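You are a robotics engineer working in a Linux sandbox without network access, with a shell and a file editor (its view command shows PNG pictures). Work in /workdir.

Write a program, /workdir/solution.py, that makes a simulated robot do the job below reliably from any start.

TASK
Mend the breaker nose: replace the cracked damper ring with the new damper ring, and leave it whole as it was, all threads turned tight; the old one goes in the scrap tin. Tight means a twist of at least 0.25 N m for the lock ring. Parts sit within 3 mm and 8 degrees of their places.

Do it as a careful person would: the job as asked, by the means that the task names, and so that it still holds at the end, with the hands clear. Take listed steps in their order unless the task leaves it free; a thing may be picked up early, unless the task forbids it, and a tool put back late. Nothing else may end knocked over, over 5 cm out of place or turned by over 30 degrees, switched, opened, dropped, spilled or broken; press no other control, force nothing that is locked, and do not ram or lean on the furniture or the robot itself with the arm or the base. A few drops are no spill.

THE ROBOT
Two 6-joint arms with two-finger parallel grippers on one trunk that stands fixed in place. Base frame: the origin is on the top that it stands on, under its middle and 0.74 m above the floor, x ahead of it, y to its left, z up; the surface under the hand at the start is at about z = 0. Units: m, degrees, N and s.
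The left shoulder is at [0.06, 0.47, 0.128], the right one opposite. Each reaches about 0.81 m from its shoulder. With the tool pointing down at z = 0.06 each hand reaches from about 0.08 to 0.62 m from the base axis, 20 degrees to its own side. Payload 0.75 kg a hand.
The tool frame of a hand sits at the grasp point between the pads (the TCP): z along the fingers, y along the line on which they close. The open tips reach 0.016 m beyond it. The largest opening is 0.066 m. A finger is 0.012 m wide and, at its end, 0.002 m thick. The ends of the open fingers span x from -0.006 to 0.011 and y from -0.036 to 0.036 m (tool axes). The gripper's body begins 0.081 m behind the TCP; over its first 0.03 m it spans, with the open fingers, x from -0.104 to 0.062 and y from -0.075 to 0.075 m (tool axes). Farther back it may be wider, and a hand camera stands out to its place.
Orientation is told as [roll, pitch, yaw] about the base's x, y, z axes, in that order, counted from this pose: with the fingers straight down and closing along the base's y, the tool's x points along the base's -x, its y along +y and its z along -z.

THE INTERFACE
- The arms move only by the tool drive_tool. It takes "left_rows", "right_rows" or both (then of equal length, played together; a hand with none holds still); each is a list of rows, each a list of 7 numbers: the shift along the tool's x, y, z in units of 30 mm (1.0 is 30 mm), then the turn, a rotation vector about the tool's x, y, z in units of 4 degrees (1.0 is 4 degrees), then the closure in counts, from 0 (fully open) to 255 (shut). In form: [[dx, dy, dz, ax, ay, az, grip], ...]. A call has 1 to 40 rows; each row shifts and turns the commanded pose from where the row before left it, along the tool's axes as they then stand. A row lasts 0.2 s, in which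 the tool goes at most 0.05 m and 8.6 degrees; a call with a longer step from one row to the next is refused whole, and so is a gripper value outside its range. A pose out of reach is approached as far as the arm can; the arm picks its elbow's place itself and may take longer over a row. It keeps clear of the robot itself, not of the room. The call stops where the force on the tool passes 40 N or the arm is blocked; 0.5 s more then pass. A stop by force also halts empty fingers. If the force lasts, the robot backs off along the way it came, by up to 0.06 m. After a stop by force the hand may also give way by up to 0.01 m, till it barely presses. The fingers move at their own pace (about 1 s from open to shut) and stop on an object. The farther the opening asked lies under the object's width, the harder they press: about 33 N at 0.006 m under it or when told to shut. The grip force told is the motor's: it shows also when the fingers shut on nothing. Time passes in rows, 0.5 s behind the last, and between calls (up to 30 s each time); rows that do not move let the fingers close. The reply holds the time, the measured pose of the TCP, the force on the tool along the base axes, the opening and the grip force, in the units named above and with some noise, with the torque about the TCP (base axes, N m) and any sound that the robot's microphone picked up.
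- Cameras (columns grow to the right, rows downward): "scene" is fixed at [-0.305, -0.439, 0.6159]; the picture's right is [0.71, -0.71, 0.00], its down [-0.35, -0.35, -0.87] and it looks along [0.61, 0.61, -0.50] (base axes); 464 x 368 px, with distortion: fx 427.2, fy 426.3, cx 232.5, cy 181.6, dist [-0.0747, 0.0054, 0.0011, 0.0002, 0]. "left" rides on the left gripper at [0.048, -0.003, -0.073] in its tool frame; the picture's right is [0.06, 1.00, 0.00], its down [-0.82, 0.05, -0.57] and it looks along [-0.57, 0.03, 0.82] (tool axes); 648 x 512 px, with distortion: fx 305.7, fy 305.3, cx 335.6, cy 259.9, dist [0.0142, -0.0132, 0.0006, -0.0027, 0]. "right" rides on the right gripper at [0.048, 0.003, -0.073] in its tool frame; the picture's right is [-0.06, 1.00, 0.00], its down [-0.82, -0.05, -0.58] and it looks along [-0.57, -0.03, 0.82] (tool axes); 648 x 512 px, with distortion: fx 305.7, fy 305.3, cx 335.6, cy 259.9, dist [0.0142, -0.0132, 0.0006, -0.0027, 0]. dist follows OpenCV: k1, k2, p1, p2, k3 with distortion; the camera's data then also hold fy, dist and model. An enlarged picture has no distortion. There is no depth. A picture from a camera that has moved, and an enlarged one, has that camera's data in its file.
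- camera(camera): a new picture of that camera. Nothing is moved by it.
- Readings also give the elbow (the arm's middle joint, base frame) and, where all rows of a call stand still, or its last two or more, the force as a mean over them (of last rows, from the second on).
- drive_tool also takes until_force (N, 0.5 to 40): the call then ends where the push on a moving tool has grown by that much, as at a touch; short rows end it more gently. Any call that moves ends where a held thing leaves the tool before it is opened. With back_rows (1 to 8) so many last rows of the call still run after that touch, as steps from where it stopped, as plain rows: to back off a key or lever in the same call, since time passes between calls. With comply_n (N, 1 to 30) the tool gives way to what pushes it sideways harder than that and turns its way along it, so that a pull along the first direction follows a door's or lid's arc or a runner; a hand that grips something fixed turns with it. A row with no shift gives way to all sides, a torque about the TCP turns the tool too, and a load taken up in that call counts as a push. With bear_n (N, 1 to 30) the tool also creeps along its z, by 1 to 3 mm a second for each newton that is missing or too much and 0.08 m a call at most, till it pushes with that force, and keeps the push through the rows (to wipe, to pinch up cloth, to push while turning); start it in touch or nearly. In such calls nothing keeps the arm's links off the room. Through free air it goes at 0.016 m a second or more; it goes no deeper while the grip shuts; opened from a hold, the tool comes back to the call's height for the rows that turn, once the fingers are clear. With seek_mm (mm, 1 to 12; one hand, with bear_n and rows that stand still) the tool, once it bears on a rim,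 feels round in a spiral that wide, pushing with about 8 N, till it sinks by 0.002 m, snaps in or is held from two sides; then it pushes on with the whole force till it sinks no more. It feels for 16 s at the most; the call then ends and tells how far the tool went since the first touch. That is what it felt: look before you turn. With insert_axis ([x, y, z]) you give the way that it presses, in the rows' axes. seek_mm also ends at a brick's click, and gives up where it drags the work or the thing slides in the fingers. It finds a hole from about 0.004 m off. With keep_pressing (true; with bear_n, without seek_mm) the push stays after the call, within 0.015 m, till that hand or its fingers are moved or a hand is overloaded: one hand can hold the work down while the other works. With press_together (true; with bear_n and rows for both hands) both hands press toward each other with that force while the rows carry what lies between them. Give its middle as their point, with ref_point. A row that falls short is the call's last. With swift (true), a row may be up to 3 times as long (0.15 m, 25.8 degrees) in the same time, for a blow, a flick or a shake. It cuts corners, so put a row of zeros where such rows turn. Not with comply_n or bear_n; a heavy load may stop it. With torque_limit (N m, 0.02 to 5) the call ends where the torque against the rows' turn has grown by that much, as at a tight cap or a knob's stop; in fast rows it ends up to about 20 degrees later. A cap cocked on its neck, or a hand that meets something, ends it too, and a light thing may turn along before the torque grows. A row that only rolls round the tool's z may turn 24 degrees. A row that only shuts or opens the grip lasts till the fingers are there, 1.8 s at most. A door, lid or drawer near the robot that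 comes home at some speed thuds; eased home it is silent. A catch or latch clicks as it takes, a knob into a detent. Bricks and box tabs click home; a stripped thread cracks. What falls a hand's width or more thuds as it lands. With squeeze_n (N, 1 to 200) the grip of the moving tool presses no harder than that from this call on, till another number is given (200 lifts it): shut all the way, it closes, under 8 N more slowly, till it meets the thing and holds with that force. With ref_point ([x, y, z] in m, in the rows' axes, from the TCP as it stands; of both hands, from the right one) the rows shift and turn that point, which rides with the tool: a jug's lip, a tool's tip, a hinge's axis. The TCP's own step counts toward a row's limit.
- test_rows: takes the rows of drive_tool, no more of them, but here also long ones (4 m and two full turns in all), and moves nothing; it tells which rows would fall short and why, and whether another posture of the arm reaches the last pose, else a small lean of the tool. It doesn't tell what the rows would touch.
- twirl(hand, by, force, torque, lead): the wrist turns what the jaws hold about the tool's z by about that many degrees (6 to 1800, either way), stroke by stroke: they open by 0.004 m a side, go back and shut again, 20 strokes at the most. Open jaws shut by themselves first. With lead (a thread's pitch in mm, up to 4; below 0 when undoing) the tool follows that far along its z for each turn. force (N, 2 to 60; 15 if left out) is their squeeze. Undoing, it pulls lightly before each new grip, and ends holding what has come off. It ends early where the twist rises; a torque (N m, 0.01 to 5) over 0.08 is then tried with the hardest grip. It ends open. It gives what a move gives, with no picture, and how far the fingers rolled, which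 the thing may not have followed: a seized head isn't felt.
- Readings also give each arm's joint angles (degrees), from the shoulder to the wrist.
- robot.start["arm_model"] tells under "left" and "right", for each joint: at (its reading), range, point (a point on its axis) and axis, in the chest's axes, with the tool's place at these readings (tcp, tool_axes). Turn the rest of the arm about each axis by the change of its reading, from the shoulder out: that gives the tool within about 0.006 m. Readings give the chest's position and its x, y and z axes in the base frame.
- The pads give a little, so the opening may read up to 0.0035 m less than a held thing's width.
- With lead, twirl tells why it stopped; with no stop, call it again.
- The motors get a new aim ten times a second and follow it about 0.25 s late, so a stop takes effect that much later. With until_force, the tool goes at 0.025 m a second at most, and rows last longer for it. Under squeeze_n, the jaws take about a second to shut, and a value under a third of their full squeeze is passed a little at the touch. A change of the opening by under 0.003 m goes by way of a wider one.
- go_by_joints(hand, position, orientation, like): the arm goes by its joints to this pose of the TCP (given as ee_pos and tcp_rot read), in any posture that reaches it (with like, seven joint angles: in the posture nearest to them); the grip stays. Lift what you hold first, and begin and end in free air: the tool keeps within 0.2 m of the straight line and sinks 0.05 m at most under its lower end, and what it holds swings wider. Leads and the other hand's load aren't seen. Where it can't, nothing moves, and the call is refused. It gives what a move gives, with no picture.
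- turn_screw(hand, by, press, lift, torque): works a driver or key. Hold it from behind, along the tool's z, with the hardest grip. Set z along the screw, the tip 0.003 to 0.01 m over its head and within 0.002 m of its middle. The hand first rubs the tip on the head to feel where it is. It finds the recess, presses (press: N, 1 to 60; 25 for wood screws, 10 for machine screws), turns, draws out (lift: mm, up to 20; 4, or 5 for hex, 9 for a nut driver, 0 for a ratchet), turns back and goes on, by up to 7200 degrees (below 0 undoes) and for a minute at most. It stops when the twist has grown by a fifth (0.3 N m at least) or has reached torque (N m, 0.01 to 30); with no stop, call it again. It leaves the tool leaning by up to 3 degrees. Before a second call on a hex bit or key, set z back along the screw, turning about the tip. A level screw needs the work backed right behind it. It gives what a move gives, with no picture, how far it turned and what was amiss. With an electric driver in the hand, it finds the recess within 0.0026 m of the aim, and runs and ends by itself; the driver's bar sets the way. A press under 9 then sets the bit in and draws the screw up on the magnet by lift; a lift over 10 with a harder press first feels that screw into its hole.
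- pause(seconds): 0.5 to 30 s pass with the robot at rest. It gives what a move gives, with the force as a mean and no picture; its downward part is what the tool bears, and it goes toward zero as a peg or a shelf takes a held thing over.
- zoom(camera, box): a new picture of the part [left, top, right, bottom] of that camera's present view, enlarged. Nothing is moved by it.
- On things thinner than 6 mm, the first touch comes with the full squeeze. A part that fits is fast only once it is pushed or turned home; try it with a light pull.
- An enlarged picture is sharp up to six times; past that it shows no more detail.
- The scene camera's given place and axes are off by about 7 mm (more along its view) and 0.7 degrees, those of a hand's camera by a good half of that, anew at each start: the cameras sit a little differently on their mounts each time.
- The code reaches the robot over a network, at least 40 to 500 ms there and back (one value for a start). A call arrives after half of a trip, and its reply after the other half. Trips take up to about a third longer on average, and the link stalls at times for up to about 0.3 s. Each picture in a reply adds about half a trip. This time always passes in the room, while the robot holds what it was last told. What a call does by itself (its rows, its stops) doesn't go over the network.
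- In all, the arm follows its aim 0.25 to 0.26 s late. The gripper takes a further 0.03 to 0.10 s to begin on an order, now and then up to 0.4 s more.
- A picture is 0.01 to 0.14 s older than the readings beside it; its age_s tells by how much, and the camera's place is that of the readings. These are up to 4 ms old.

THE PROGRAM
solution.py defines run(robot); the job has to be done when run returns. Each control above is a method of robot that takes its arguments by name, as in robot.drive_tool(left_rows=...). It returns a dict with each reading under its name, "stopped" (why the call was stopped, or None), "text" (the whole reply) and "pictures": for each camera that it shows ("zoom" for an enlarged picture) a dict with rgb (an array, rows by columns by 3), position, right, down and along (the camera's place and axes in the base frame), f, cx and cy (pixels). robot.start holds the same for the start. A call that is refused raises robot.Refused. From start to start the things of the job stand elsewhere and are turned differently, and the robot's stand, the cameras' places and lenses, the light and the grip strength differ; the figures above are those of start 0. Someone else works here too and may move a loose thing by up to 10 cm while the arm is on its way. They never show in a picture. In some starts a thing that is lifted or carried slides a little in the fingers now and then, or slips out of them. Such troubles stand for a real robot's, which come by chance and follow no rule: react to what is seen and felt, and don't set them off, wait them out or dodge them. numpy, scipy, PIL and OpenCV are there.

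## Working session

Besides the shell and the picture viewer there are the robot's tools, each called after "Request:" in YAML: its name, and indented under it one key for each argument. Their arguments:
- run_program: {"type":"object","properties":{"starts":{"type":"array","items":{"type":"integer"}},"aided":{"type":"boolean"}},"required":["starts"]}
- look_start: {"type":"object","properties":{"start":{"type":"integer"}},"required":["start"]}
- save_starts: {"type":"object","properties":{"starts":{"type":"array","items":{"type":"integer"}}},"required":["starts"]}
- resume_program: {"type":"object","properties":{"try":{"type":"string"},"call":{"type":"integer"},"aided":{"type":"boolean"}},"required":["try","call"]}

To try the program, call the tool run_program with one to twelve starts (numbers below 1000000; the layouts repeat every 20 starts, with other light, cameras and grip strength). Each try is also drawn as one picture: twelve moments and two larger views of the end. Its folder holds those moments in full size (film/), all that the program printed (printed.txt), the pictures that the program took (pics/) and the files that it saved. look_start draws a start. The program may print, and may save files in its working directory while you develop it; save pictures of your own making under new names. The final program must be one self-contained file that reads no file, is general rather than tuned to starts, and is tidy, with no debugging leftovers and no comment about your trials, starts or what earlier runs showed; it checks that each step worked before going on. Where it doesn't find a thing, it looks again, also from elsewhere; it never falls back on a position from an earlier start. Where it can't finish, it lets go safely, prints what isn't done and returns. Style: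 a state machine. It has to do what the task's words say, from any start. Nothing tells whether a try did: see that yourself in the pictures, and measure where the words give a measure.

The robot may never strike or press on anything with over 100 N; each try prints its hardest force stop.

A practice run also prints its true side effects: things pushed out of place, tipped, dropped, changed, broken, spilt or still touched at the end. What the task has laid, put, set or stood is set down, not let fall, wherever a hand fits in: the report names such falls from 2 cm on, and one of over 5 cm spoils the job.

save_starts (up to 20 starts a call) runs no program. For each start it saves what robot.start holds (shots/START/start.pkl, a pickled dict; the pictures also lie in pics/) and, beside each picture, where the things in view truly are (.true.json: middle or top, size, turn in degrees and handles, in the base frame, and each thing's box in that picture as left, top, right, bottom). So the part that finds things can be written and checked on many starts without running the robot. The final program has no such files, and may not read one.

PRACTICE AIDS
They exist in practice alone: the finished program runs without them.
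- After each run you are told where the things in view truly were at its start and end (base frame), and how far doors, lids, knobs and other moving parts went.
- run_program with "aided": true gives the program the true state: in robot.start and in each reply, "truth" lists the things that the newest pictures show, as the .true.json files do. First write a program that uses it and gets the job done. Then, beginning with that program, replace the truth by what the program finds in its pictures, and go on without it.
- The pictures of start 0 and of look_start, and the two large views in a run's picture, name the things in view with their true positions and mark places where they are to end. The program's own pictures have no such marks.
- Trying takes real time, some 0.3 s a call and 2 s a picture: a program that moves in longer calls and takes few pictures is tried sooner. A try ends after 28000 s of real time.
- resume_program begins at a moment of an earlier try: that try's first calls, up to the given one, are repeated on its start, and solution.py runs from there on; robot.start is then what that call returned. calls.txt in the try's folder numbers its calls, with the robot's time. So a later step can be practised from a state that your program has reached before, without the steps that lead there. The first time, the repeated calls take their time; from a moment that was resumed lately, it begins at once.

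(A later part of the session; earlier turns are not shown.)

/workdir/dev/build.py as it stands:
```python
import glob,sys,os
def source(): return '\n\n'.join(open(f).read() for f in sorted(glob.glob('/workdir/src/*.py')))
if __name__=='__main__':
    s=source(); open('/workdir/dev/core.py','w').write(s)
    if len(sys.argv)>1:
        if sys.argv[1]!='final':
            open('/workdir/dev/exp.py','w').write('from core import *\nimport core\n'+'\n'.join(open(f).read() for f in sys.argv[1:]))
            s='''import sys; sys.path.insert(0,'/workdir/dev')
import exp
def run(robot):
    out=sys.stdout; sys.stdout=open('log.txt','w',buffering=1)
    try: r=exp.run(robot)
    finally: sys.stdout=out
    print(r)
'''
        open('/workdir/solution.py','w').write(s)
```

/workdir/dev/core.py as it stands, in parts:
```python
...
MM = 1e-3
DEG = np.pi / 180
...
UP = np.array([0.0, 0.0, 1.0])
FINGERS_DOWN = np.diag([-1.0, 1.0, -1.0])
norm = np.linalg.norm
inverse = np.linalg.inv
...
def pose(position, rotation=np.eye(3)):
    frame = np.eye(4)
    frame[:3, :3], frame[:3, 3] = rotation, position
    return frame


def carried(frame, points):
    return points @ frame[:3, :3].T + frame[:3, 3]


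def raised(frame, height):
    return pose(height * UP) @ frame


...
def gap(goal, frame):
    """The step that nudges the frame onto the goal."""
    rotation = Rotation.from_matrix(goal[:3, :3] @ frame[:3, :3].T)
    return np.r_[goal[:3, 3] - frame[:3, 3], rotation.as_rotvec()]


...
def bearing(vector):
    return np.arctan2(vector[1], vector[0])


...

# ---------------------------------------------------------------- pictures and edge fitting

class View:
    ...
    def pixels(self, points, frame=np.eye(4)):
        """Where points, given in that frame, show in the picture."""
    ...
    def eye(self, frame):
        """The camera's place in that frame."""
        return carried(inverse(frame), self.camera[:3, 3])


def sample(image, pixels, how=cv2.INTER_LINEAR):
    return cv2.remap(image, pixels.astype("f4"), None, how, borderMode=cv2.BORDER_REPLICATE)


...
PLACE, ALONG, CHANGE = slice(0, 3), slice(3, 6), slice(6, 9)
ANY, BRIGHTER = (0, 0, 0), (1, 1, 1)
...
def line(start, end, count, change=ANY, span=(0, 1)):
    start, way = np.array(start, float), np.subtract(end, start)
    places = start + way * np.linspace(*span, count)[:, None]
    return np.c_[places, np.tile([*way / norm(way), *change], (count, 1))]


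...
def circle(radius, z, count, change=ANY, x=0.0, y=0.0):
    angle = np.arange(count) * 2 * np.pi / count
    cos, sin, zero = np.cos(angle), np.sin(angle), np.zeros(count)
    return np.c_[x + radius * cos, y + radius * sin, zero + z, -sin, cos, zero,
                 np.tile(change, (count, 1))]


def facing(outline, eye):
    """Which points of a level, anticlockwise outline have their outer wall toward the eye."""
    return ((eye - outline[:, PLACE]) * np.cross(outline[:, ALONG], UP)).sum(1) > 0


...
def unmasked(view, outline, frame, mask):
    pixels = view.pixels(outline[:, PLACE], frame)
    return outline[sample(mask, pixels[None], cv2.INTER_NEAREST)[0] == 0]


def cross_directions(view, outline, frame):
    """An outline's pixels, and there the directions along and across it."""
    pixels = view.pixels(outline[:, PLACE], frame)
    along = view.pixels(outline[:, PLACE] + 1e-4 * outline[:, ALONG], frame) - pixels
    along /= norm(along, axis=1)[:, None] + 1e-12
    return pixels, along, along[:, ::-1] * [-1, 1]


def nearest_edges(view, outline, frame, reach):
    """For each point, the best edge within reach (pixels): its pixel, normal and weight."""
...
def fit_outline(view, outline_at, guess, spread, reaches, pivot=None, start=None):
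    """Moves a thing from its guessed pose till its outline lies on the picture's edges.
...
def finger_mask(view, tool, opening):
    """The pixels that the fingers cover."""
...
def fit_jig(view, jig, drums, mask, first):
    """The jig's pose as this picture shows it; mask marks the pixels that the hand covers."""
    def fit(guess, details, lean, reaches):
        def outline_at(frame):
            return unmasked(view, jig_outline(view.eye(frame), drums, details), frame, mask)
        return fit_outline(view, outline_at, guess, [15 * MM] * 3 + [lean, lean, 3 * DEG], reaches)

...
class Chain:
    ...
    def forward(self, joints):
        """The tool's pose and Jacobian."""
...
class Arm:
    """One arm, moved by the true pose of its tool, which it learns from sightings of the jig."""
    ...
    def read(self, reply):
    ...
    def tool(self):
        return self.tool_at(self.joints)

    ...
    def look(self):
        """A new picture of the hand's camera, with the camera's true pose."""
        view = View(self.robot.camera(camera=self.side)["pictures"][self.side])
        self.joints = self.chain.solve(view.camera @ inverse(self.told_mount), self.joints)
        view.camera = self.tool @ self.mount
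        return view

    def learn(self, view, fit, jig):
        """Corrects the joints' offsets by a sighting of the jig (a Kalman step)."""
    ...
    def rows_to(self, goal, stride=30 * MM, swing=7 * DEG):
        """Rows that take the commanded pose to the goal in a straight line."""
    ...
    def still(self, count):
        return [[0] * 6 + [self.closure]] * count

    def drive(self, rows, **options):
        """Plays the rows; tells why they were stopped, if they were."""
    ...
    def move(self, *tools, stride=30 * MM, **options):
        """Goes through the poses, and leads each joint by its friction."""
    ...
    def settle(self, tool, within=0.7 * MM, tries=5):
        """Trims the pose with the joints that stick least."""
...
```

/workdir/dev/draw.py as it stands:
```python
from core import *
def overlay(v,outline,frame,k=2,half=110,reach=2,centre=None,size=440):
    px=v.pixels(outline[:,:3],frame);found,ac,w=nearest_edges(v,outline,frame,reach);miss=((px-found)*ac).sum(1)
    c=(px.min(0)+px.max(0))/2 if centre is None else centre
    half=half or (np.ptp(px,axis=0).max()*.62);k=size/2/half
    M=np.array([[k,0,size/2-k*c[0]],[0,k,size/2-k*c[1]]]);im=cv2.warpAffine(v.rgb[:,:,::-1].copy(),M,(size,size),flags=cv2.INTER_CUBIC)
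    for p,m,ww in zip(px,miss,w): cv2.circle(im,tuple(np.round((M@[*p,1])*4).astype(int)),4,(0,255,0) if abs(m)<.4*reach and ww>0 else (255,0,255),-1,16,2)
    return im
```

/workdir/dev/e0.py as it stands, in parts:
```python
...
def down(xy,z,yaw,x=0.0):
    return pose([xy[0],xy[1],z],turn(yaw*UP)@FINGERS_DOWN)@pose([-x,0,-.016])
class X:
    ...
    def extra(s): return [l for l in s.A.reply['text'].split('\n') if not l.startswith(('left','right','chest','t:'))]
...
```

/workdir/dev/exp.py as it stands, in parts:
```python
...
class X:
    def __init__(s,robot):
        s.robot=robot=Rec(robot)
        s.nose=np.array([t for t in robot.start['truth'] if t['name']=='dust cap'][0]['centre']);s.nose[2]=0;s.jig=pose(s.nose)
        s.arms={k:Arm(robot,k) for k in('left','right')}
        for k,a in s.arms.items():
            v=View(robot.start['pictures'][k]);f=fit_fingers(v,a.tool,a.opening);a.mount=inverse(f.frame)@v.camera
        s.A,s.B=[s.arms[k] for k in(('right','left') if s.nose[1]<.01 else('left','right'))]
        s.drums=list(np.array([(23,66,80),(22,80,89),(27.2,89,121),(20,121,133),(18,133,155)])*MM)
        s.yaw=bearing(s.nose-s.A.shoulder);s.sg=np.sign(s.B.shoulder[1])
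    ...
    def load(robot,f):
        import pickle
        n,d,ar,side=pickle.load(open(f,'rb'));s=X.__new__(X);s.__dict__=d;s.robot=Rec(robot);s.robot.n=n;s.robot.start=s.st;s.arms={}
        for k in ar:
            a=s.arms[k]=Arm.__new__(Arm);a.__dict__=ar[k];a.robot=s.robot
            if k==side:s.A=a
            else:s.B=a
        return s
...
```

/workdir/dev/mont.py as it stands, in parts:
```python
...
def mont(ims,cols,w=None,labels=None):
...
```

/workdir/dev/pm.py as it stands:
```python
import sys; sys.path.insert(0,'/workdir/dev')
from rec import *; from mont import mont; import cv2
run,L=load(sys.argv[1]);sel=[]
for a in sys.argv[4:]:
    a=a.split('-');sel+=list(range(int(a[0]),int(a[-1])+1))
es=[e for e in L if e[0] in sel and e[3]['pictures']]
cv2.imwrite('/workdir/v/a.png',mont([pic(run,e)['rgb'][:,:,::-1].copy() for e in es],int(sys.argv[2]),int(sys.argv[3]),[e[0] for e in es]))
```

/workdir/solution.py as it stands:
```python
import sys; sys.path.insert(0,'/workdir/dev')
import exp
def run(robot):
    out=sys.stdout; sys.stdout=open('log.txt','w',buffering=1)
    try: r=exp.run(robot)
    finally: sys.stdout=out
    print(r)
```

View /workdir/v/a.png

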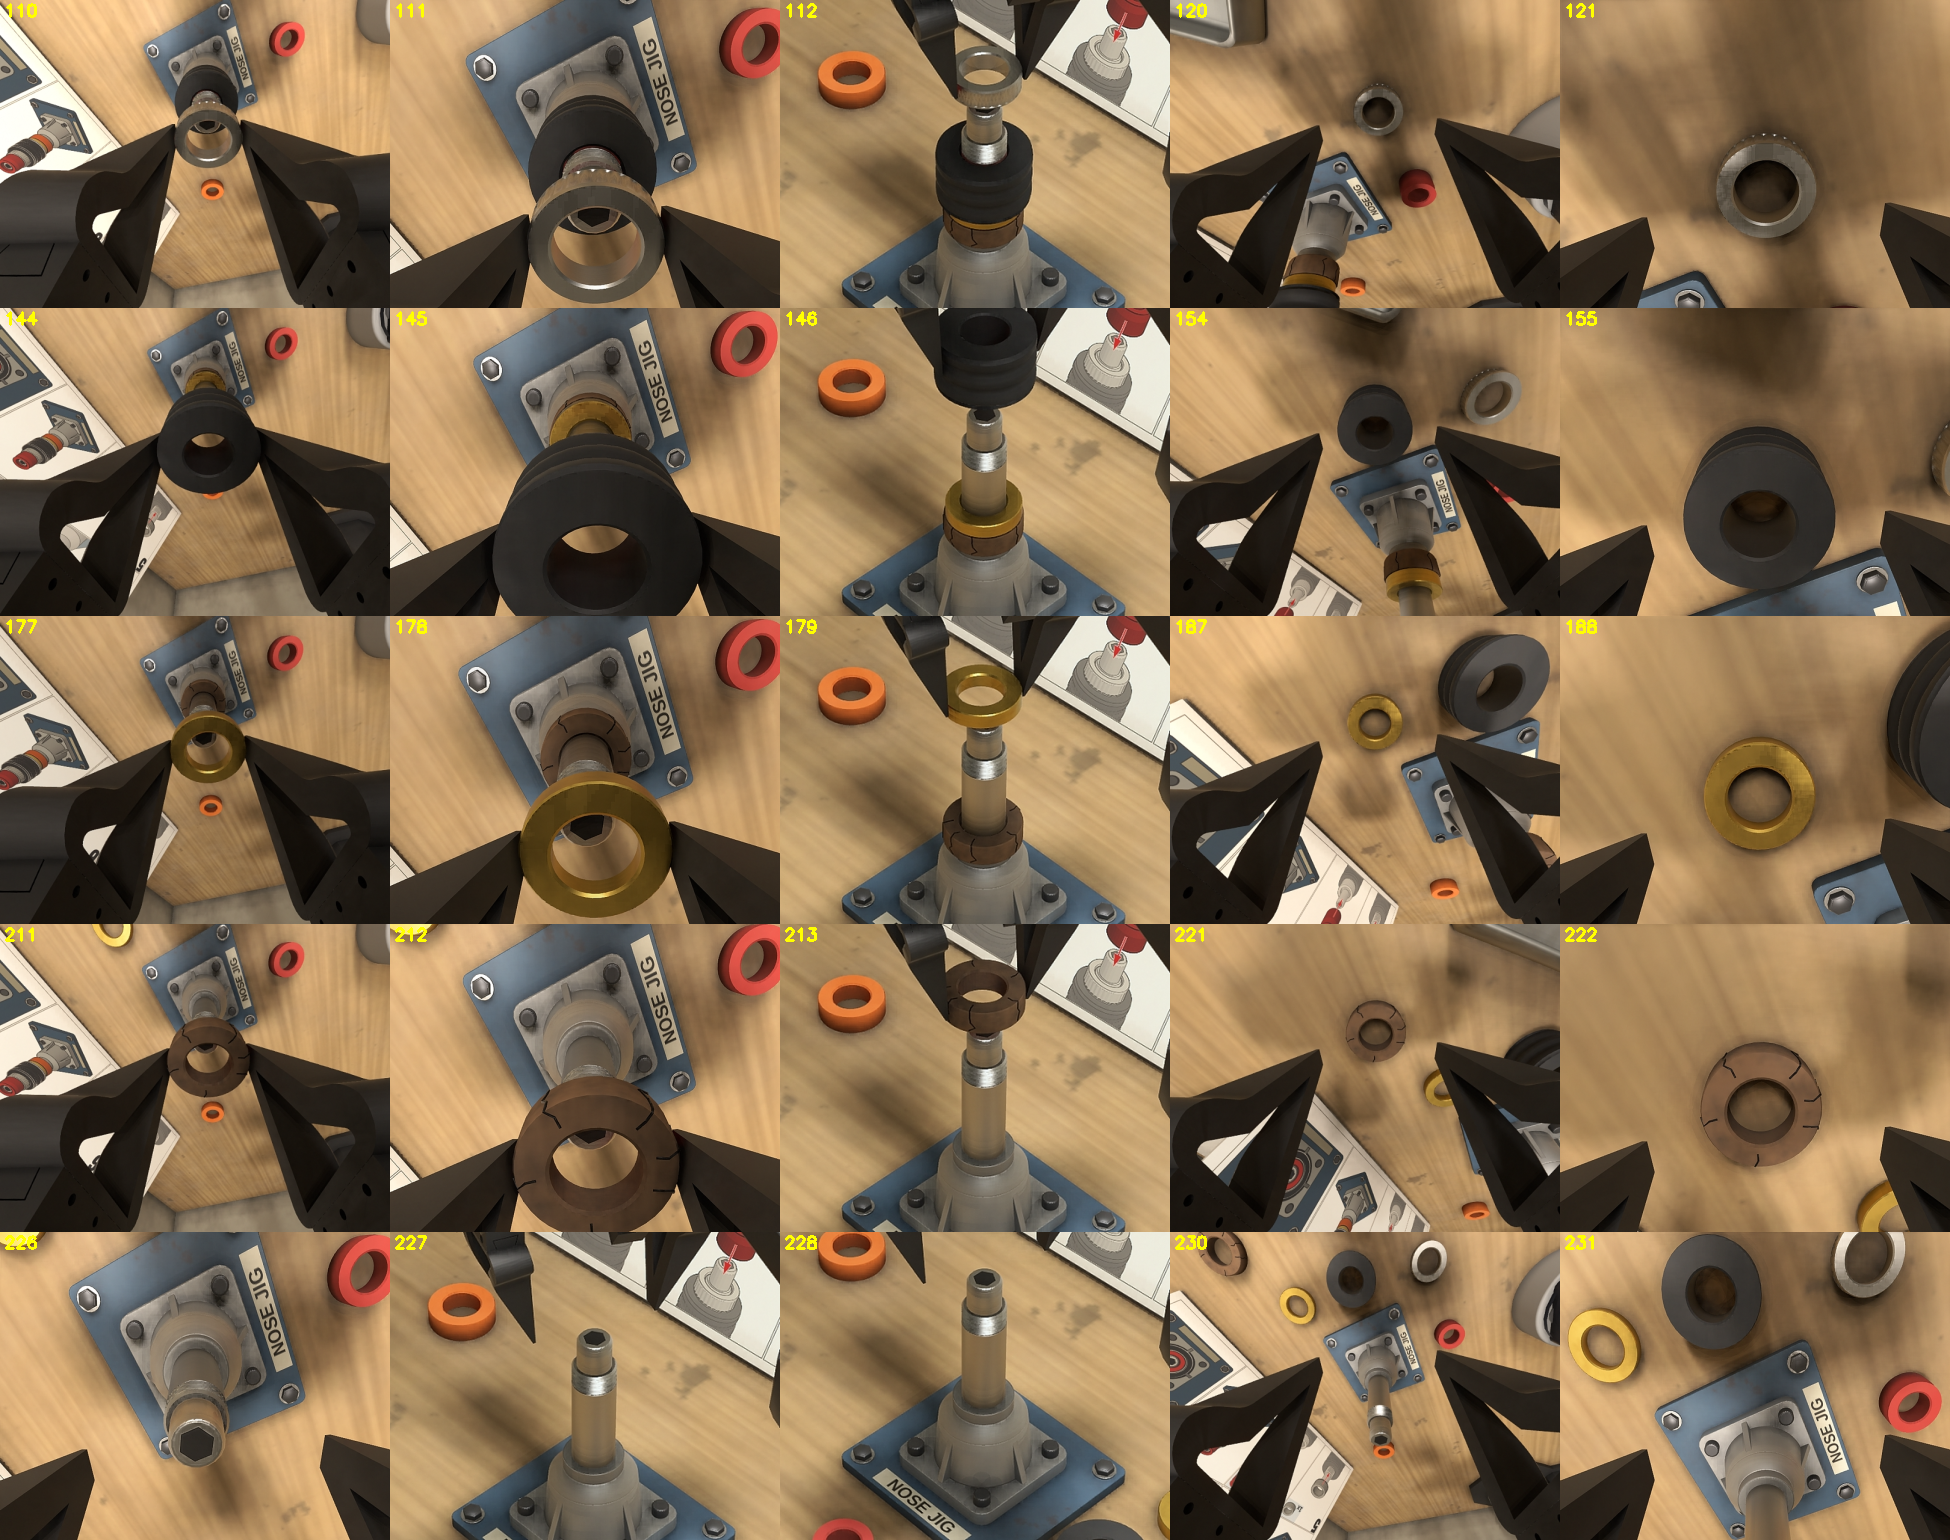

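```bash
cd /workdir && cat > src/50_parts.py <<'E'
# ---------------------------------------------------------------- the parts in a picture

# All parts are tubes; a part's frame lies in the middle of its foot. The seat is the foot's
# height on the spindle, and the pinch is how far above the foot the fingertips hold it.
Part = namedtuple("Part", "name radius bore height seat pinch")
CAP = Part("dust cap", *np.array([16.6, 10.0, 21, 134, 8]) * MM)
LOCK = Part("lock ring", *np.array([19, 12.5, 12, 121, 3.5]) * MM)
SLEEVE = Part("grip sleeve", *np.array([26, 12.5, 32, 89, 14]) * MM)
COLLAR = Part("thrust collar", *np.array([21, 12.5, 9, 80, 2.5]) * MM)
OLD = Part("cracked damper ring", *np.array([22, 12.5, 14, 66, 4]) * MM)
NEW = OLD._replace(name="new damper ring")


def tube_outline(part, eye):
    """The edges of a part that show from an eye above it."""
    foot, floor = circle(part.radius, 0, 48), circle(part.bore, 0, 32)
    through = floor[:, :2] + (eye[:2] - floor[:, :2]) * part.height / eye[2]
    edges = [circle(part.radius, part.height, 48), circle(part.bore, part.height, 32),
             foot[facing(foot, eye)], floor[norm(through, axis=1) < part.bore - MM]]
    if norm(eye[:2]) > 1.3 * part.radius:
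        for side in (-1, 1):
            angle = bearing(eye) + side * np.arccos(part.radius / norm(eye[:2]))
            x, y = part.radius * np.cos(angle), part.radius * np.sin(angle)
            edges.append(line((x, y, 0), (x, y, part.height), int(part.height / (4 * MM)), ANY, (0.2, 0.8)))
    return np.vstack(edges)
E
python3 dev/build.py; cat > dev/t3.py <<'E'
import sys; sys.path.insert(0,'/workdir/dev')
from core import *; from rec import *; import time,pickle,glob
from draw import *;from mont import mont
np.set_printoptions(precision=2,suppress=True,linewidth=200)
def replay(rn):
    run,L=load(rn);st=L[0][3];nose=np.array([t for t in st['truth'] if t['name']=='dust cap'][0]['centre']);nose[2]=0;jig=pose(nose)
    fs=sorted(glob.glob(rn+'/state_*.pkl'),key=lambda f:int(f.split('_')[-1][:-4]));ns=[int(f.split('_')[-1][:-4]) for f in fs]
    for part,f in zip([CAP,None,LOCK,SLEEVE,COLLAR,OLD],fs):
        if part is None: continue
        n,d,ar,side=pickle.load(open(f,'rb'));a=Arm.__new__(Arm);a.__dict__=ar[side]
        for k in(n-2,n+2,n+8):
            class R: camera=staticmethod(lambda camera:{'pictures':{camera:pic(run,L[k])}})
            a.robot=R;a.read(L[k-1][3]);v=a.look();T=a.tool
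            G=pose(carried(T,np.array([.001,0,.016+part.pinch])))
            if k==n+8:G[2,3]=0
            yield part,v,G,finger_mask(v,T,a.opening),T,k==n+8
S=[list(s) for rn in('runs/008_start8','runs/008_start2') for s in replay(rn)];ims=[]
for part in(CAP,LOCK,SLEEVE,COLLAR,OLD):
    ss=[s for s in S if s[0]==part];p=part
    for s in ss:
        _,v,G,m,T,tb=s
        if not tb:
            hull=cv2.convexHull(v.pixels(circle(p.radius,p.height,30)[:,:3],G).round().astype('i4'));cv2.fillConvexPoly(m,hull,0)
        fs=[fit_outline(v,lambda F:unmasked(v,tube_outline(p,v.eye(F)),F,m),pose(np.random.randn(3)*.002)@G,[.004]*3+[.01,.01,1e-4],(6,4,3,2,2)) for i in range(12)]
        f=max(fs,key=lambda f:f.count);s[2]=F=f.frame
        o=unmasked(v,tube_outline(p,v.eye(F)),F,m);ims.append(overlay(v,o,F,half=0,size=320))
        found,ac,w=nearest_edges(v,o,F,3);px=v.pixels(o[:,:3],F);rad=norm(o[:,:2],axis=1);d=((v.pixels(o[:,:3]*np.c_[1+1e-3/rad,1+1e-3/rad,1+0*rad],F)-px)*ac).sum(1);e=((found-px)*ac).sum(1)/d
        print(p.name,tb,'%.2f'%f.share,(inverse(T)@F)[:3,3]*1e3 if not tb else F[:3,3]*1e3,F[:2,2]/DEG,np.array([np.median(e[(abs(rad-r)<1e-4)&(abs(o[:,2]-z)<1e-4)&(w>0)]) for r,z in((p.radius,p.height),(p.bore,p.height),(p.radius,0),(p.bore,0))]))
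cv2.imwrite('v/a.png',mont(ims,6))
E
python3 dev/t3.py 2>/dev/null
```

```text
dust cap False 0.66 [ 2.14 -0.01 23.22] [0.12 0.34] [-0.02 -0.39  0.09  0.48]
dust cap False 0.63 [ 2.1   0.07 23.24] [0.1  0.59] [-0.01  0.44  0.05  0.4 ]
dust cap True 0.69 [131.6   -8.78  -0.93] [-0.04  0.65] [-0.04 -0.43  0.07  0.54]
dust cap False 0.60 [ 2.17 -0.07 23.47] [ 0.27 -0.54] [-0.09 -0.44  0.14  0.4 ]
dust cap False 0.66 [ 2.11 -0.13 23.44] [ 0.25 -0.79] [-0.07  0.    0.13  0.34]
dust cap True 0.28 [133.95  42.78  -1.12] [-0.25  0.08] [-0.07  0.41 -0.12 -0.58]
lock ring False 0.65 [-1.39 -0.07 22.82] [-0.05 -0.09] [-0.01 -0.01  0.02  0.49]
lock ring False 0.73 [-1.55 -0.03 23.  ] [-0.09 -0.29] [-0.03 -0.01  0.01  0.39]
lock ring True 0.81 [136.37 -94.26  -3.97] [-0.  -0.1] [-0.05  0.01  0.06  0.5 ]
lock ring False 0.56 [-2.96  0.17 20.76] [-0.08 -0.46] [-0.07  0.8   0.1   0.51]
lock ring False 0.65 [-1.   -0.12 25.42] [ 0.39 -0.63] [-0.08  0.71  0.09  0.37]
lock ring True 0.61 [138.36 123.22  -3.13] [0.12 0.41] [-0.02  0.8  -0.45  0.24]
grip sleeve False 0.76 [ 0.97 -0.   31.66] [-0.45 -0.98] [ 0.03 -0.06 -0.02  0.09]
grip sleeve False 0.78 [ 1.08  0.02 31.59] [-0.54 -2.07] [ 0.03 -0.06 -0.13  0.09]
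grip sleeve True 0.39 [ 218.78 -116.9     3.47] [-0.01 -0.38] [ 0.03 -0.32 -0.33  0.82]
grip sleeve False 0.67 [ 1.72  0.07 32.23] [-0.66  0.9 ] [ 0.04 -0.04 -0.09  0.37]
grip sleeve False 0.64 [ 1.75 -0.13 32.14] [-0.81  1.57] [ 0.03  0.03 -0.05  0.37]
grip sleeve True 0.27 [217.29 149.14   2.13] [-0.1   0.26] [ 0.19  0.17  0.08 -0.3 ]
thrust collar False 0.62 [ 1.06 -0.03 20.12] [-0.26  0.11] [-0.05 -0.07  0.02  0.45]
thrust collar False 0.61 [ 0.93 -0.2  20.16] [-0.48 -0.51] [-0.1  -0.06  0.02  0.36]
thrust collar True 0.87 [ 296.51 -117.79   -2.37] [ 0.06 -0.26] [ 0.03 -0.07 -0.    0.4 ]
thrust collar False 0.65 [ 1.84  0.05 18.59] [0.04 0.37] [-0.24  0.58  0.    0.23]
thrust collar False 0.69 [ 1.86  0.2  22.34] [ 0.08 -0.08] [-0.02  0.01 -0.03  0.53]
thrust collar True 0.68 [298.15 149.04  -2.12] [0.33 0.16] [-0.    0.41 -1.21  0.54]
cracked damper ring False 0.63 [ 0.59 -0.02 21.05] [-0.28 -0.61] [ 0.   -0.04 -0.1   0.63]
cracked damper ring False 0.72 [ 0.55 -0.09 21.13] [-0.19 -1.24] [ 0.03 -0.05 -0.04  0.64]
cracked damper ring True 0.86 [ 335.67 -196.19   -1.02] [-0.1  -0.69] [ 0.13 -0.1  -0.14  0.36]
cracked damper ring False 0.61 [ 1.62 -0.03 21.8 ] [-0.43  0.28] [ 0.01 -0.03  0.    0.7 ]
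cracked damper ring False 0.56 [ 1.72 -0.14 21.55] [-0.2  -0.45] [-0.01  0.41  0.04  0.77]
cracked damper ring True 0.68 [137.23 208.83  -2.08] [ 0.27 -0.44] [ 0.    0.07  0.04 -0.49]
```

View /workdir/v/a.png

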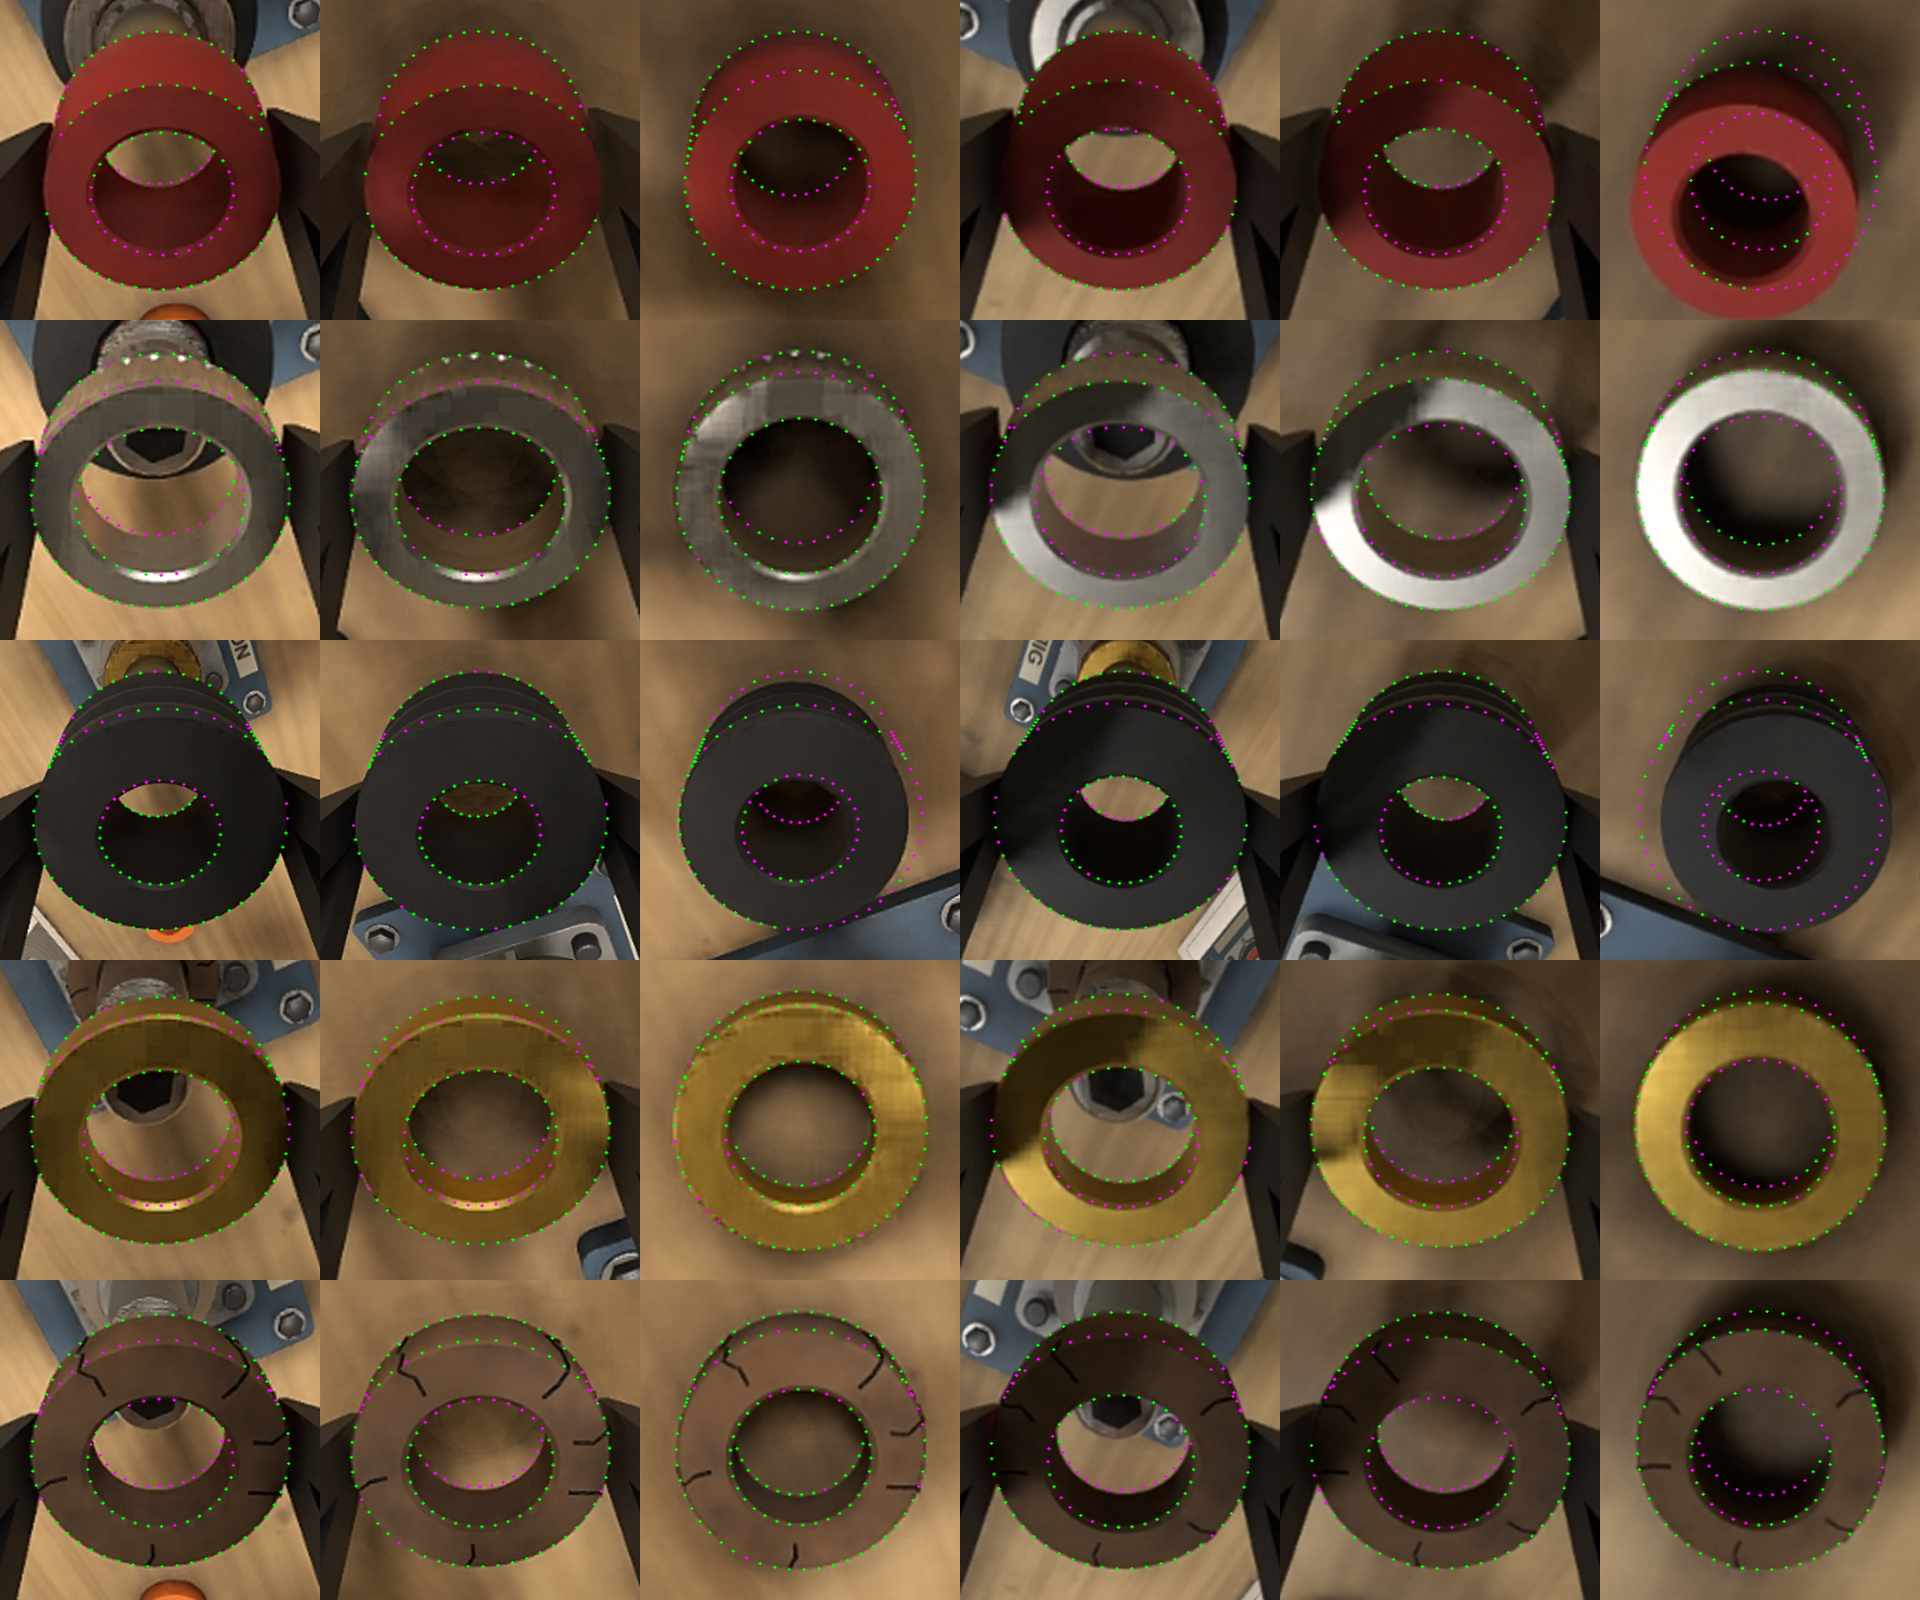

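```bash
cd /workdir && python3 dev/pm.py runs/008_start8 3 648 25 111 178 226 227 146
```

```text
(no output)
```

View /workdir/v/a.png

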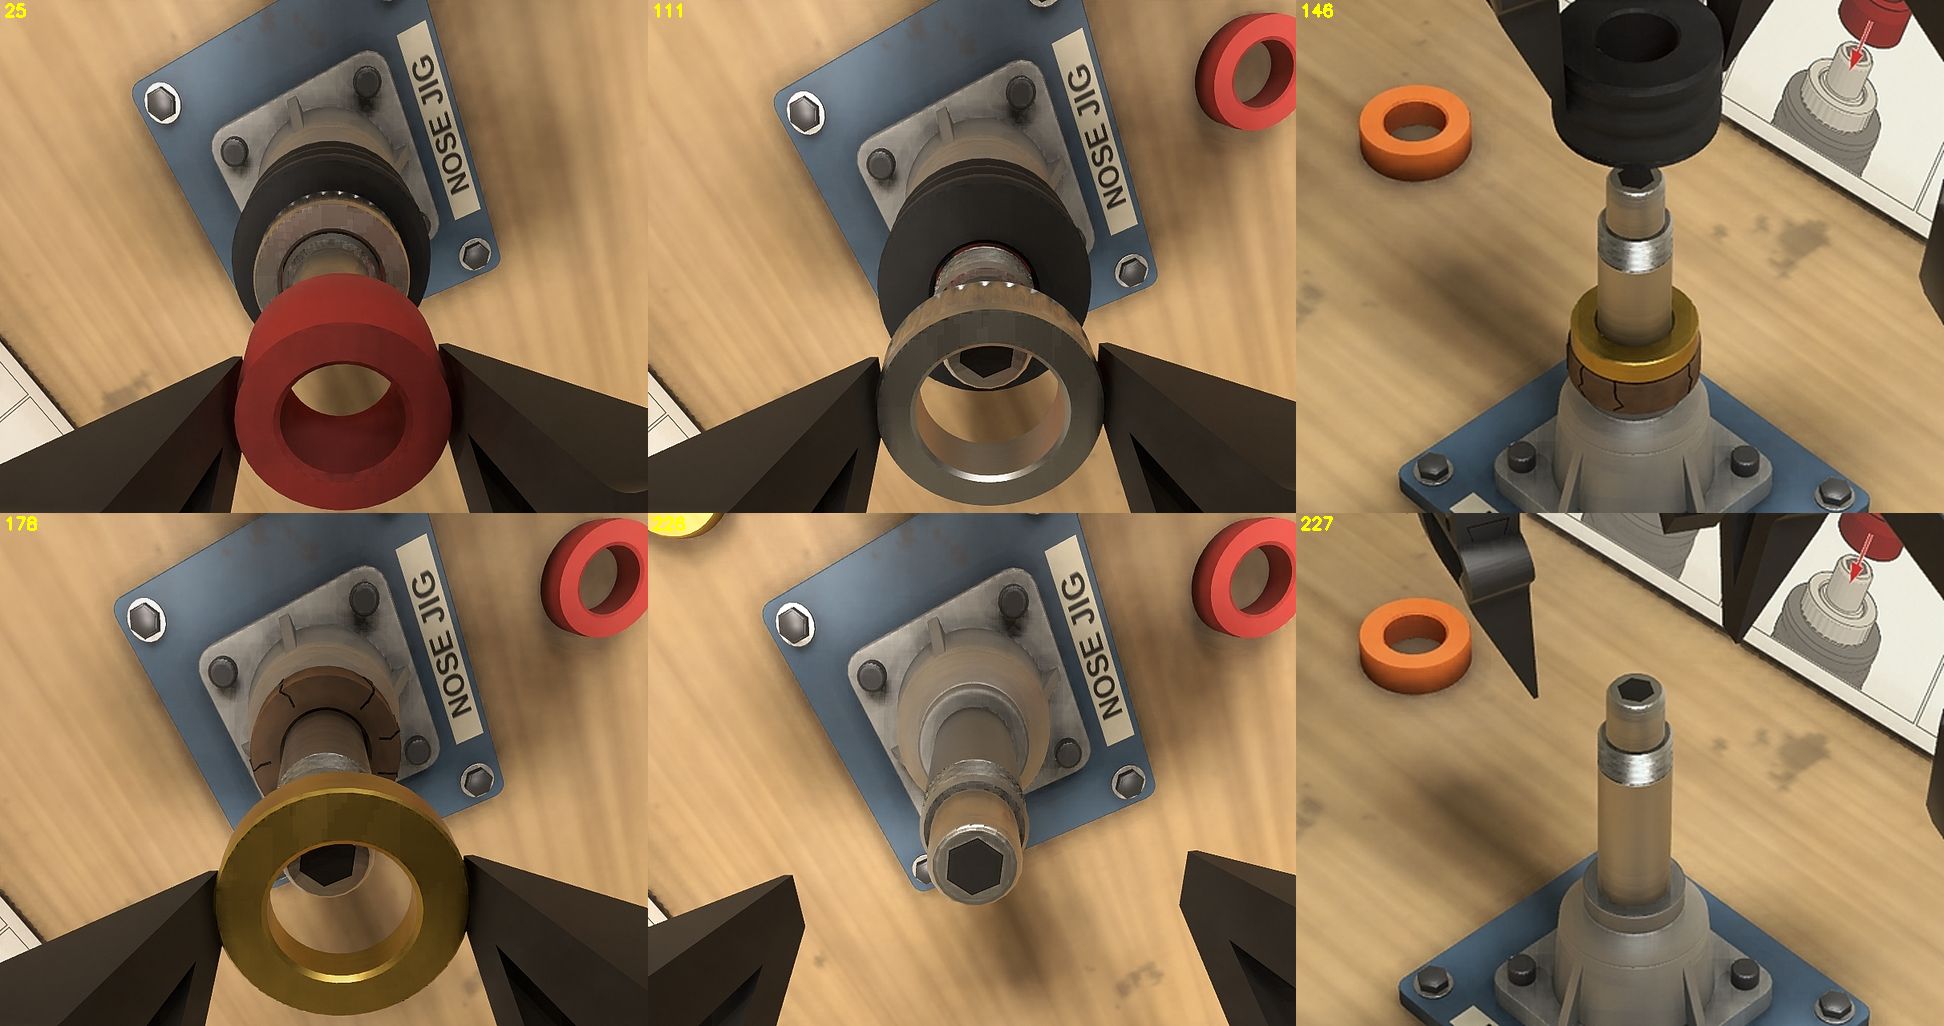

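```bash
cd /workdir && cat > dev/t4.py <<'E'
import sys; sys.path.insert(0,'/workdir/dev')
from core import *; from rec import *; import time,pickle,glob
from draw import *;from mont import mont
np.set_printoptions(precision=2,suppress=True,linewidth=200)
c=.8*MM
def outl(p,d,eye):
    h=p.height;A,B,C,D,E,F=[circle(r*MM,z,48) for r,z in zip(d,(h-c,c,h,h-c,h,c))]
    def fc(o): 
        u=eye[:2]-o[:,:2];return (u*o[:,:2]).sum(1)/norm(u,axis=1)/norm(o[:,:2],axis=1)
    th=F[:,:2]+(eye[:2]-F[:,:2])*(h-2*c)/eye[2]
    o=[A[fc(A)<0],B[fc(B)>.2],C[fc(C)>.5],D[fc(D)>.4],E[fc(E)<0],F[norm(th,axis=1)<p.bore-MM]]
    return np.c_[np.vstack(o),np.concatenate([[i]*len(a) for i,a in enumerate(o)])]
def replay(rn):
    run,L=load(rn)
    fs=sorted(glob.glob(rn+'/state_*.pkl'),key=lambda f:int(f.split('_')[-1][:-4]))
    for part,f in zip([CAP,None,LOCK,SLEEVE,COLLAR,OLD],fs):
        if part is None: continue
        n,d,ar,side=pickle.load(open(f,'rb'));a=Arm.__new__(Arm);a.__dict__=ar[side]
        shut=[l for l in open(rn+'/log.txt') if ' shut ' in l and int(l.split()[0])<n][-1];z=float(shut.split('[')[1].split(']')[0].split()[2])*MM-part.seat-(.00375 if part==LOCK else 0)
        for k in(n-2,n-1,n+2,n+3,n+8,n+9):
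            class R: camera=staticmethod(lambda camera:{'pictures':{camera:pic(run,L[k])}})
            a.robot=R;a.read([e for e in L[:k] if 'left_ee_pos' in e[3]][-1][3]);v=a.look();T=a.tool
            if L[k][1]=='zoom':v.centre=v.centre+.4
            G=pose(carried(T,np.array([.001,0,.016+z])))
            if k>=n+8:G[2,3]=0
            yield part,v,G,finger_mask(v,T,a.opening),T,k>=n+8
S=[list(s) for rn in('runs/008_start8','runs/008_start2') for s in replay(rn)];ims=[]
for p in(CAP,LOCK,SLEEVE,COLLAR,OLD):
    ss=[s for s in S if s[0]==p];R,r=p.radius/MM,p.bore/MM;d=np.array([R,R,R-.8,r,r+.8,r])
    for it in range(6):
      E=[];info=[]
      for s in ss:
        _,v,G,m,T,tb=s[:6]
        if not tb and it==0: cv2.fillConvexPoly(m,cv2.convexHull(v.pixels(circle(p.radius+.001,p.height,30)[:,:3],G).round().astype('i4')),0)
        oa=lambda F:unmasked(v,outl(p,d,v.eye(F)),F,m)
        sp=[.004,.004,1e-5 if it<5 and not tb else .002,.001,.002,1e-4]
        if it==0: f=max([fit_outline(v,oa,G,sp,(6,4,3,2),start=np.r_[np.random.randn(2)*.003,0,0,0,0]) for i in range(16)],key=lambda f:f.count);s.append(f)
        f=s[6]=fit_outline(v,oa,G,sp,(3,2,2),start=gap(s[6].frame,G));F=f.frame
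        o=oa(F)
        if it==5 and v.focal[0]>400:ims.append(overlay(v,o,F,half=0,size=320))
        found,ac,w=nearest_edges(v,o,F,3);px=v.pixels(o[:,:3],F);rad=norm(o[:,:2],axis=1);dd=((v.pixels(o[:,:3]*np.c_[1+1e-3/rad,1+1e-3/rad,1+0*rad],F)-px)*ac).sum(1);e=((found-px)*ac).sum(1)/dd
        if not tb:E.append(np.c_[e,o[:,9]][w>0])
        info.append(f'{f.share:.2f}:{(F-G)[2,3]*1e3:.1f}')
      E=np.vstack(E);d=d+[np.median(E[E[:,1]==i,0]) for i in range(6)]
    print(p.name,d,*info)
cv2.imwrite('v/a.png',mont(ims,6))
E
python3 dev/t4.py 2>&1 | tail
```

```text
dust cap [16.82 16.77 16.25  9.6  10.67  9.86] 0.81:0.5 0.73:0.2 0.79:0.3 0.71:0.3 0.67:-0.2 0.77:-0.2 0.83:0.1 0.84:0.1 0.85:-0.0 0.69:-0.1 0.88:-0.0 0.82:0.2
lock ring [18.6  18.17 17.67 11.74 12.83 12.26] 0.88:-0.2 0.22:0.2 0.88:-0.4 0.21:-0.5 0.60:3.0 0.66:0.8 0.83:1.8 0.26:-0.5 0.82:-2.8 0.23:0.1 0.67:3.6 0.64:3.6
grip sleeve [25.8  25.7  25.69 12.7  13.19 12.44] 0.63:-0.2 0.51:-0.7 0.85:-0.4 0.70:-0.6 0.70:-0.1 0.23:1.6 0.87:0.4 0.76:0.3 0.75:0.1 0.61:0.1 0.84:0.1 0.66:0.1
thrust collar [21.04 20.94 20.29 12.15 13.21 12.35] 0.87:0.0 0.94:-0.0 0.92:0.2 0.92:0.1 0.73:-0.1 0.91:0.2 0.81:0.3 0.18:0.0 0.89:-2.9 0.27:0.3 0.62:0.1 0.84:0.1
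cracked damper ring [21.89 22.02 21.59 12.58 13.27 12.44] 0.83:0.0 0.81:-0.0 0.78:0.3 0.76:0.2 0.70:0.6 0.86:0.2 0.91:-0.2 0.82:-0.2 0.88:0.1 0.87:0.0 0.69:0.3 0.74:0.3
```

```bash
cd /workdir && cat > src/50_parts.py <<'E'
# ---------------------------------------------------------------- the parts in a picture

# All parts are tubes; a part's frame lies in the middle of its foot. The seat is the foot's
# height on the spindle, and the pinch is how far above the foot the fingertips hold it.
Part = namedtuple("Part", "name radius bore height seat pinch")
CAP = Part("dust cap", *np.array([16.8, 9.8, 21, 134, 8]) * MM)
LOCK = Part("lock ring", *np.array([19, 12.35, 12, 121, 4]) * MM)
SLEEVE = Part("grip sleeve", *np.array([25.8, 12.5, 32, 89, 14]) * MM)
COLLAR = Part("thrust collar", *np.array([21, 12.35, 9, 80, 3]) * MM)
OLD = Part("cracked damper ring", *np.array([22, 12.45, 14, 66, 4]) * MM)
NEW = OLD._replace(name="new damper ring")
BEVEL = 0.8 * MM


def tube_outline(part, eye):
    """The edges of a part that show from an eye above it."""
    def arc(radius, z, least, most):
        rim = circle(radius, z, 48)
        toward = eye[:2] - rim[:, :2]
        front = (toward * rim[:, :2]).sum(1) / norm(toward, axis=1) / radius
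        return rim[(front >= least) & (front <= most)]

    brim = part.height - BEVEL
    floor = circle(part.bore, BEVEL, 48)
    through = floor[:, :2] + (eye[:2] - floor[:, :2]) * (brim - BEVEL) / eye[2]
    return np.vstack([arc(part.radius, brim, -2, 0), arc(part.radius, BEVEL, 0.2, 2),
                      arc(part.radius - 0.7 * BEVEL, part.height, 0.5, 2), arc(part.bore, brim, 0.4, 2),
                      arc(part.bore + BEVEL, part.height, -2, 0),
                      floor[norm(through, axis=1) < part.bore - MM]])


def likely_shifts(view, outline, frame, shifts, count):
    """Those of the shifts that lay the outline best on edges, kept apart from each other."""
    across = cross_directions(view, outline, frame)[2]
    logs = np.log(view.smooth + 15)
    pixels = view.pixels(outline[:, PLACE] + shifts[:, None], frame)
    step = norm(sample(logs, pixels + 1.5 * across) - sample(logs, pixels - 1.5 * across), axis=2)
    score = np.minimum(step, 0.35).mean(1)
    for _ in range(count):
        best = shifts[score.argmax()]
        score[norm(shifts - best, axis=1) < 2.5 * MM] = 0
        yield best


def fit_part(view, part, guess, spread, mask):
    """The part's pose as this picture shows it."""
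    def outline_at(frame):
        return unmasked(view, tube_outline(part, view.eye(frame)), frame, mask)

    steps = [np.arange(-int(2.5 * wide / step), int(2.5 * wide / step) + 1) * step
             for wide, step in zip(spread, (0.8 * MM, 0.8 * MM, 2 * MM))]
    shifts = np.array(np.meshgrid(*steps)).reshape(3, -1).T
    fits = [fit_outline(view, outline_at, guess, [*spread, 1e-4], (3, 2, 2), part.pinch * UP, [*shift, 0, 0, 0])
            for shift in likely_shifts(view, tube_outline(part, view.eye(guess)), guess, shifts, 4)]
    return max(fits, key=lambda fit: fit.count)
E
cat >> dev/e0.py <<'E'
def held(x,part):
    A=x.A;v=A.look();G=A.tool@pose([.001,0,.016+part.pinch],FINGERS_DOWN)
    f=fit_part(v,part,G,[3*MM,.3*MM,2*MM,.2*DEG,3*DEG],np.zeros(v.rgb.shape[:2],'u1'));H=inverse(A.tool)@f.frame
    m=finger_mask(v,A.tool,A.opening)
    cv2.fillConvexPoly(m,cv2.convexHull(v.pixels(np.vstack([circle(part.radius+MM,z,24) for z in(0,part.height)])[:,:3],f.frame).round().astype('i4')),1)
    g=fit_jig(v,x.jig,x.drums[:-1],m,False);T=A.tool
    if g.share>.8:A.learn(v,g,x.jig)
    print(x.robot.n,'held %.2f'%f.share,H[:3,3]/MM,H[:2,2]/DEG,'jig %.2f'%g.share,g.count,gap(A.tool,T)[:3]/MM);return H
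E
cat > dev/e2.py <<'E'
def run(robot):
    x=X.load(robot,'/workdir/runs/008_start8/state_%d.pkl'%N);A=x.A;n=x.nose;y=x.yaw;part=PART
    def say(w,st): 
        F=A.tool@H;print(x.robot.n,w,(F[:3,3]-n)/MM,F[:2,2]/DEG,A.reply[A.side+'_force'],x.extra())
    for dx,dy in [(0,0),(1.5,0),(0,-2),(-2.5,0),(0,3),(3.5,0),(0,-4),(-5,0)]:
        H=held(x,part);at=lambda z,d=1:down(n+d*np.array([dx,dy,0])*MM,z+H[2,3]-.016,y,H[0,3])
        T=at(.158);A.move(T);A.settle(T,1*MM,3);say(f'over {dx} {dy}',0)
        say('in',A.move(at(.142),stride=.004))
        z=.118 if part!=CAP else .124
        say('in',A.move(at(z),stride=.004))
        if (A.tool@H)[2,3]>z+.0125:
            x.side();A.drive(A.rows_to(raised(A.command,.012)));A.drive(A.still(4),bear_n=10,seek_mm=5);say('seek',0);A.command=A.chain.forward(A.joints)[0]
        say('out',A.move(at(.17,0),stride=.008))
E
echo "N=213;PART=OLD" > dev/cfg.py; python3 dev/build.py dev/e0.py dev/cfg.py dev/e2.py
```

```text
(no output)
```

Request:
resume_program:
  try: "008_start8"
  call: 213

```text
start 8: the program ran to its end; ended at 471 s after 74 calls; force stops 0; side effects: damper worn is still touched; picture: runs/009_start8/film.png
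truly, at the start (base frame, m): new damper ring middle [0.306, 0.186, 0.007], turned -127.0 degrees; grip sleeve middle [0.235, -0.01, 0.105], turned -90.0 degrees; lock ring middle [0.235, -0.01, 0.127], turned -90.0 degrees; dust cap middle [0.235, -0.01, 0.145], turned -90.0 degrees; cracked damper ring middle [0.235, -0.01, 0.073], turned -90.0 degrees; scrap tin top [0.186, -0.251, 0.004], turned -130.0 degrees; breaker leaflet middle [0.502, 0.02, 0.133], turned -88.0 degrees; scrap tin middle [0.186, -0.251, 0.018], turned -130.0 degrees; demolition breaker middle [0.489, -0.424, 0.04], turned -90.0 degrees
truly, at the end (base frame, m): new damper ring middle [0.306, 0.186, 0.007], turned -127.0 degrees; thrust collar middle [0.295, -0.119, 0.005], turned -90.0 degrees; grip sleeve middle [0.218, -0.117, 0.016], turned -86.0 degrees; lock ring middle [0.136, -0.097, 0.006], turned -117.0 degrees; dust cap middle [0.132, -0.008, 0.011], turned -90.0 degrees; cracked damper ring middle [0.232, -0.01, 0.186], turned -88.0 degrees; scrap tin top [0.186, -0.251, 0.004], turned -130.0 degrees; breaker leaflet middle [0.502, 0.02, 0.133], turned -88.0 degrees; scrap tin middle [0.186, -0.251, 0.018], turned -130.0 degrees; extension bar middle [-0.065, 0.29, 0.009], turned -94.0 degrees
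None
```

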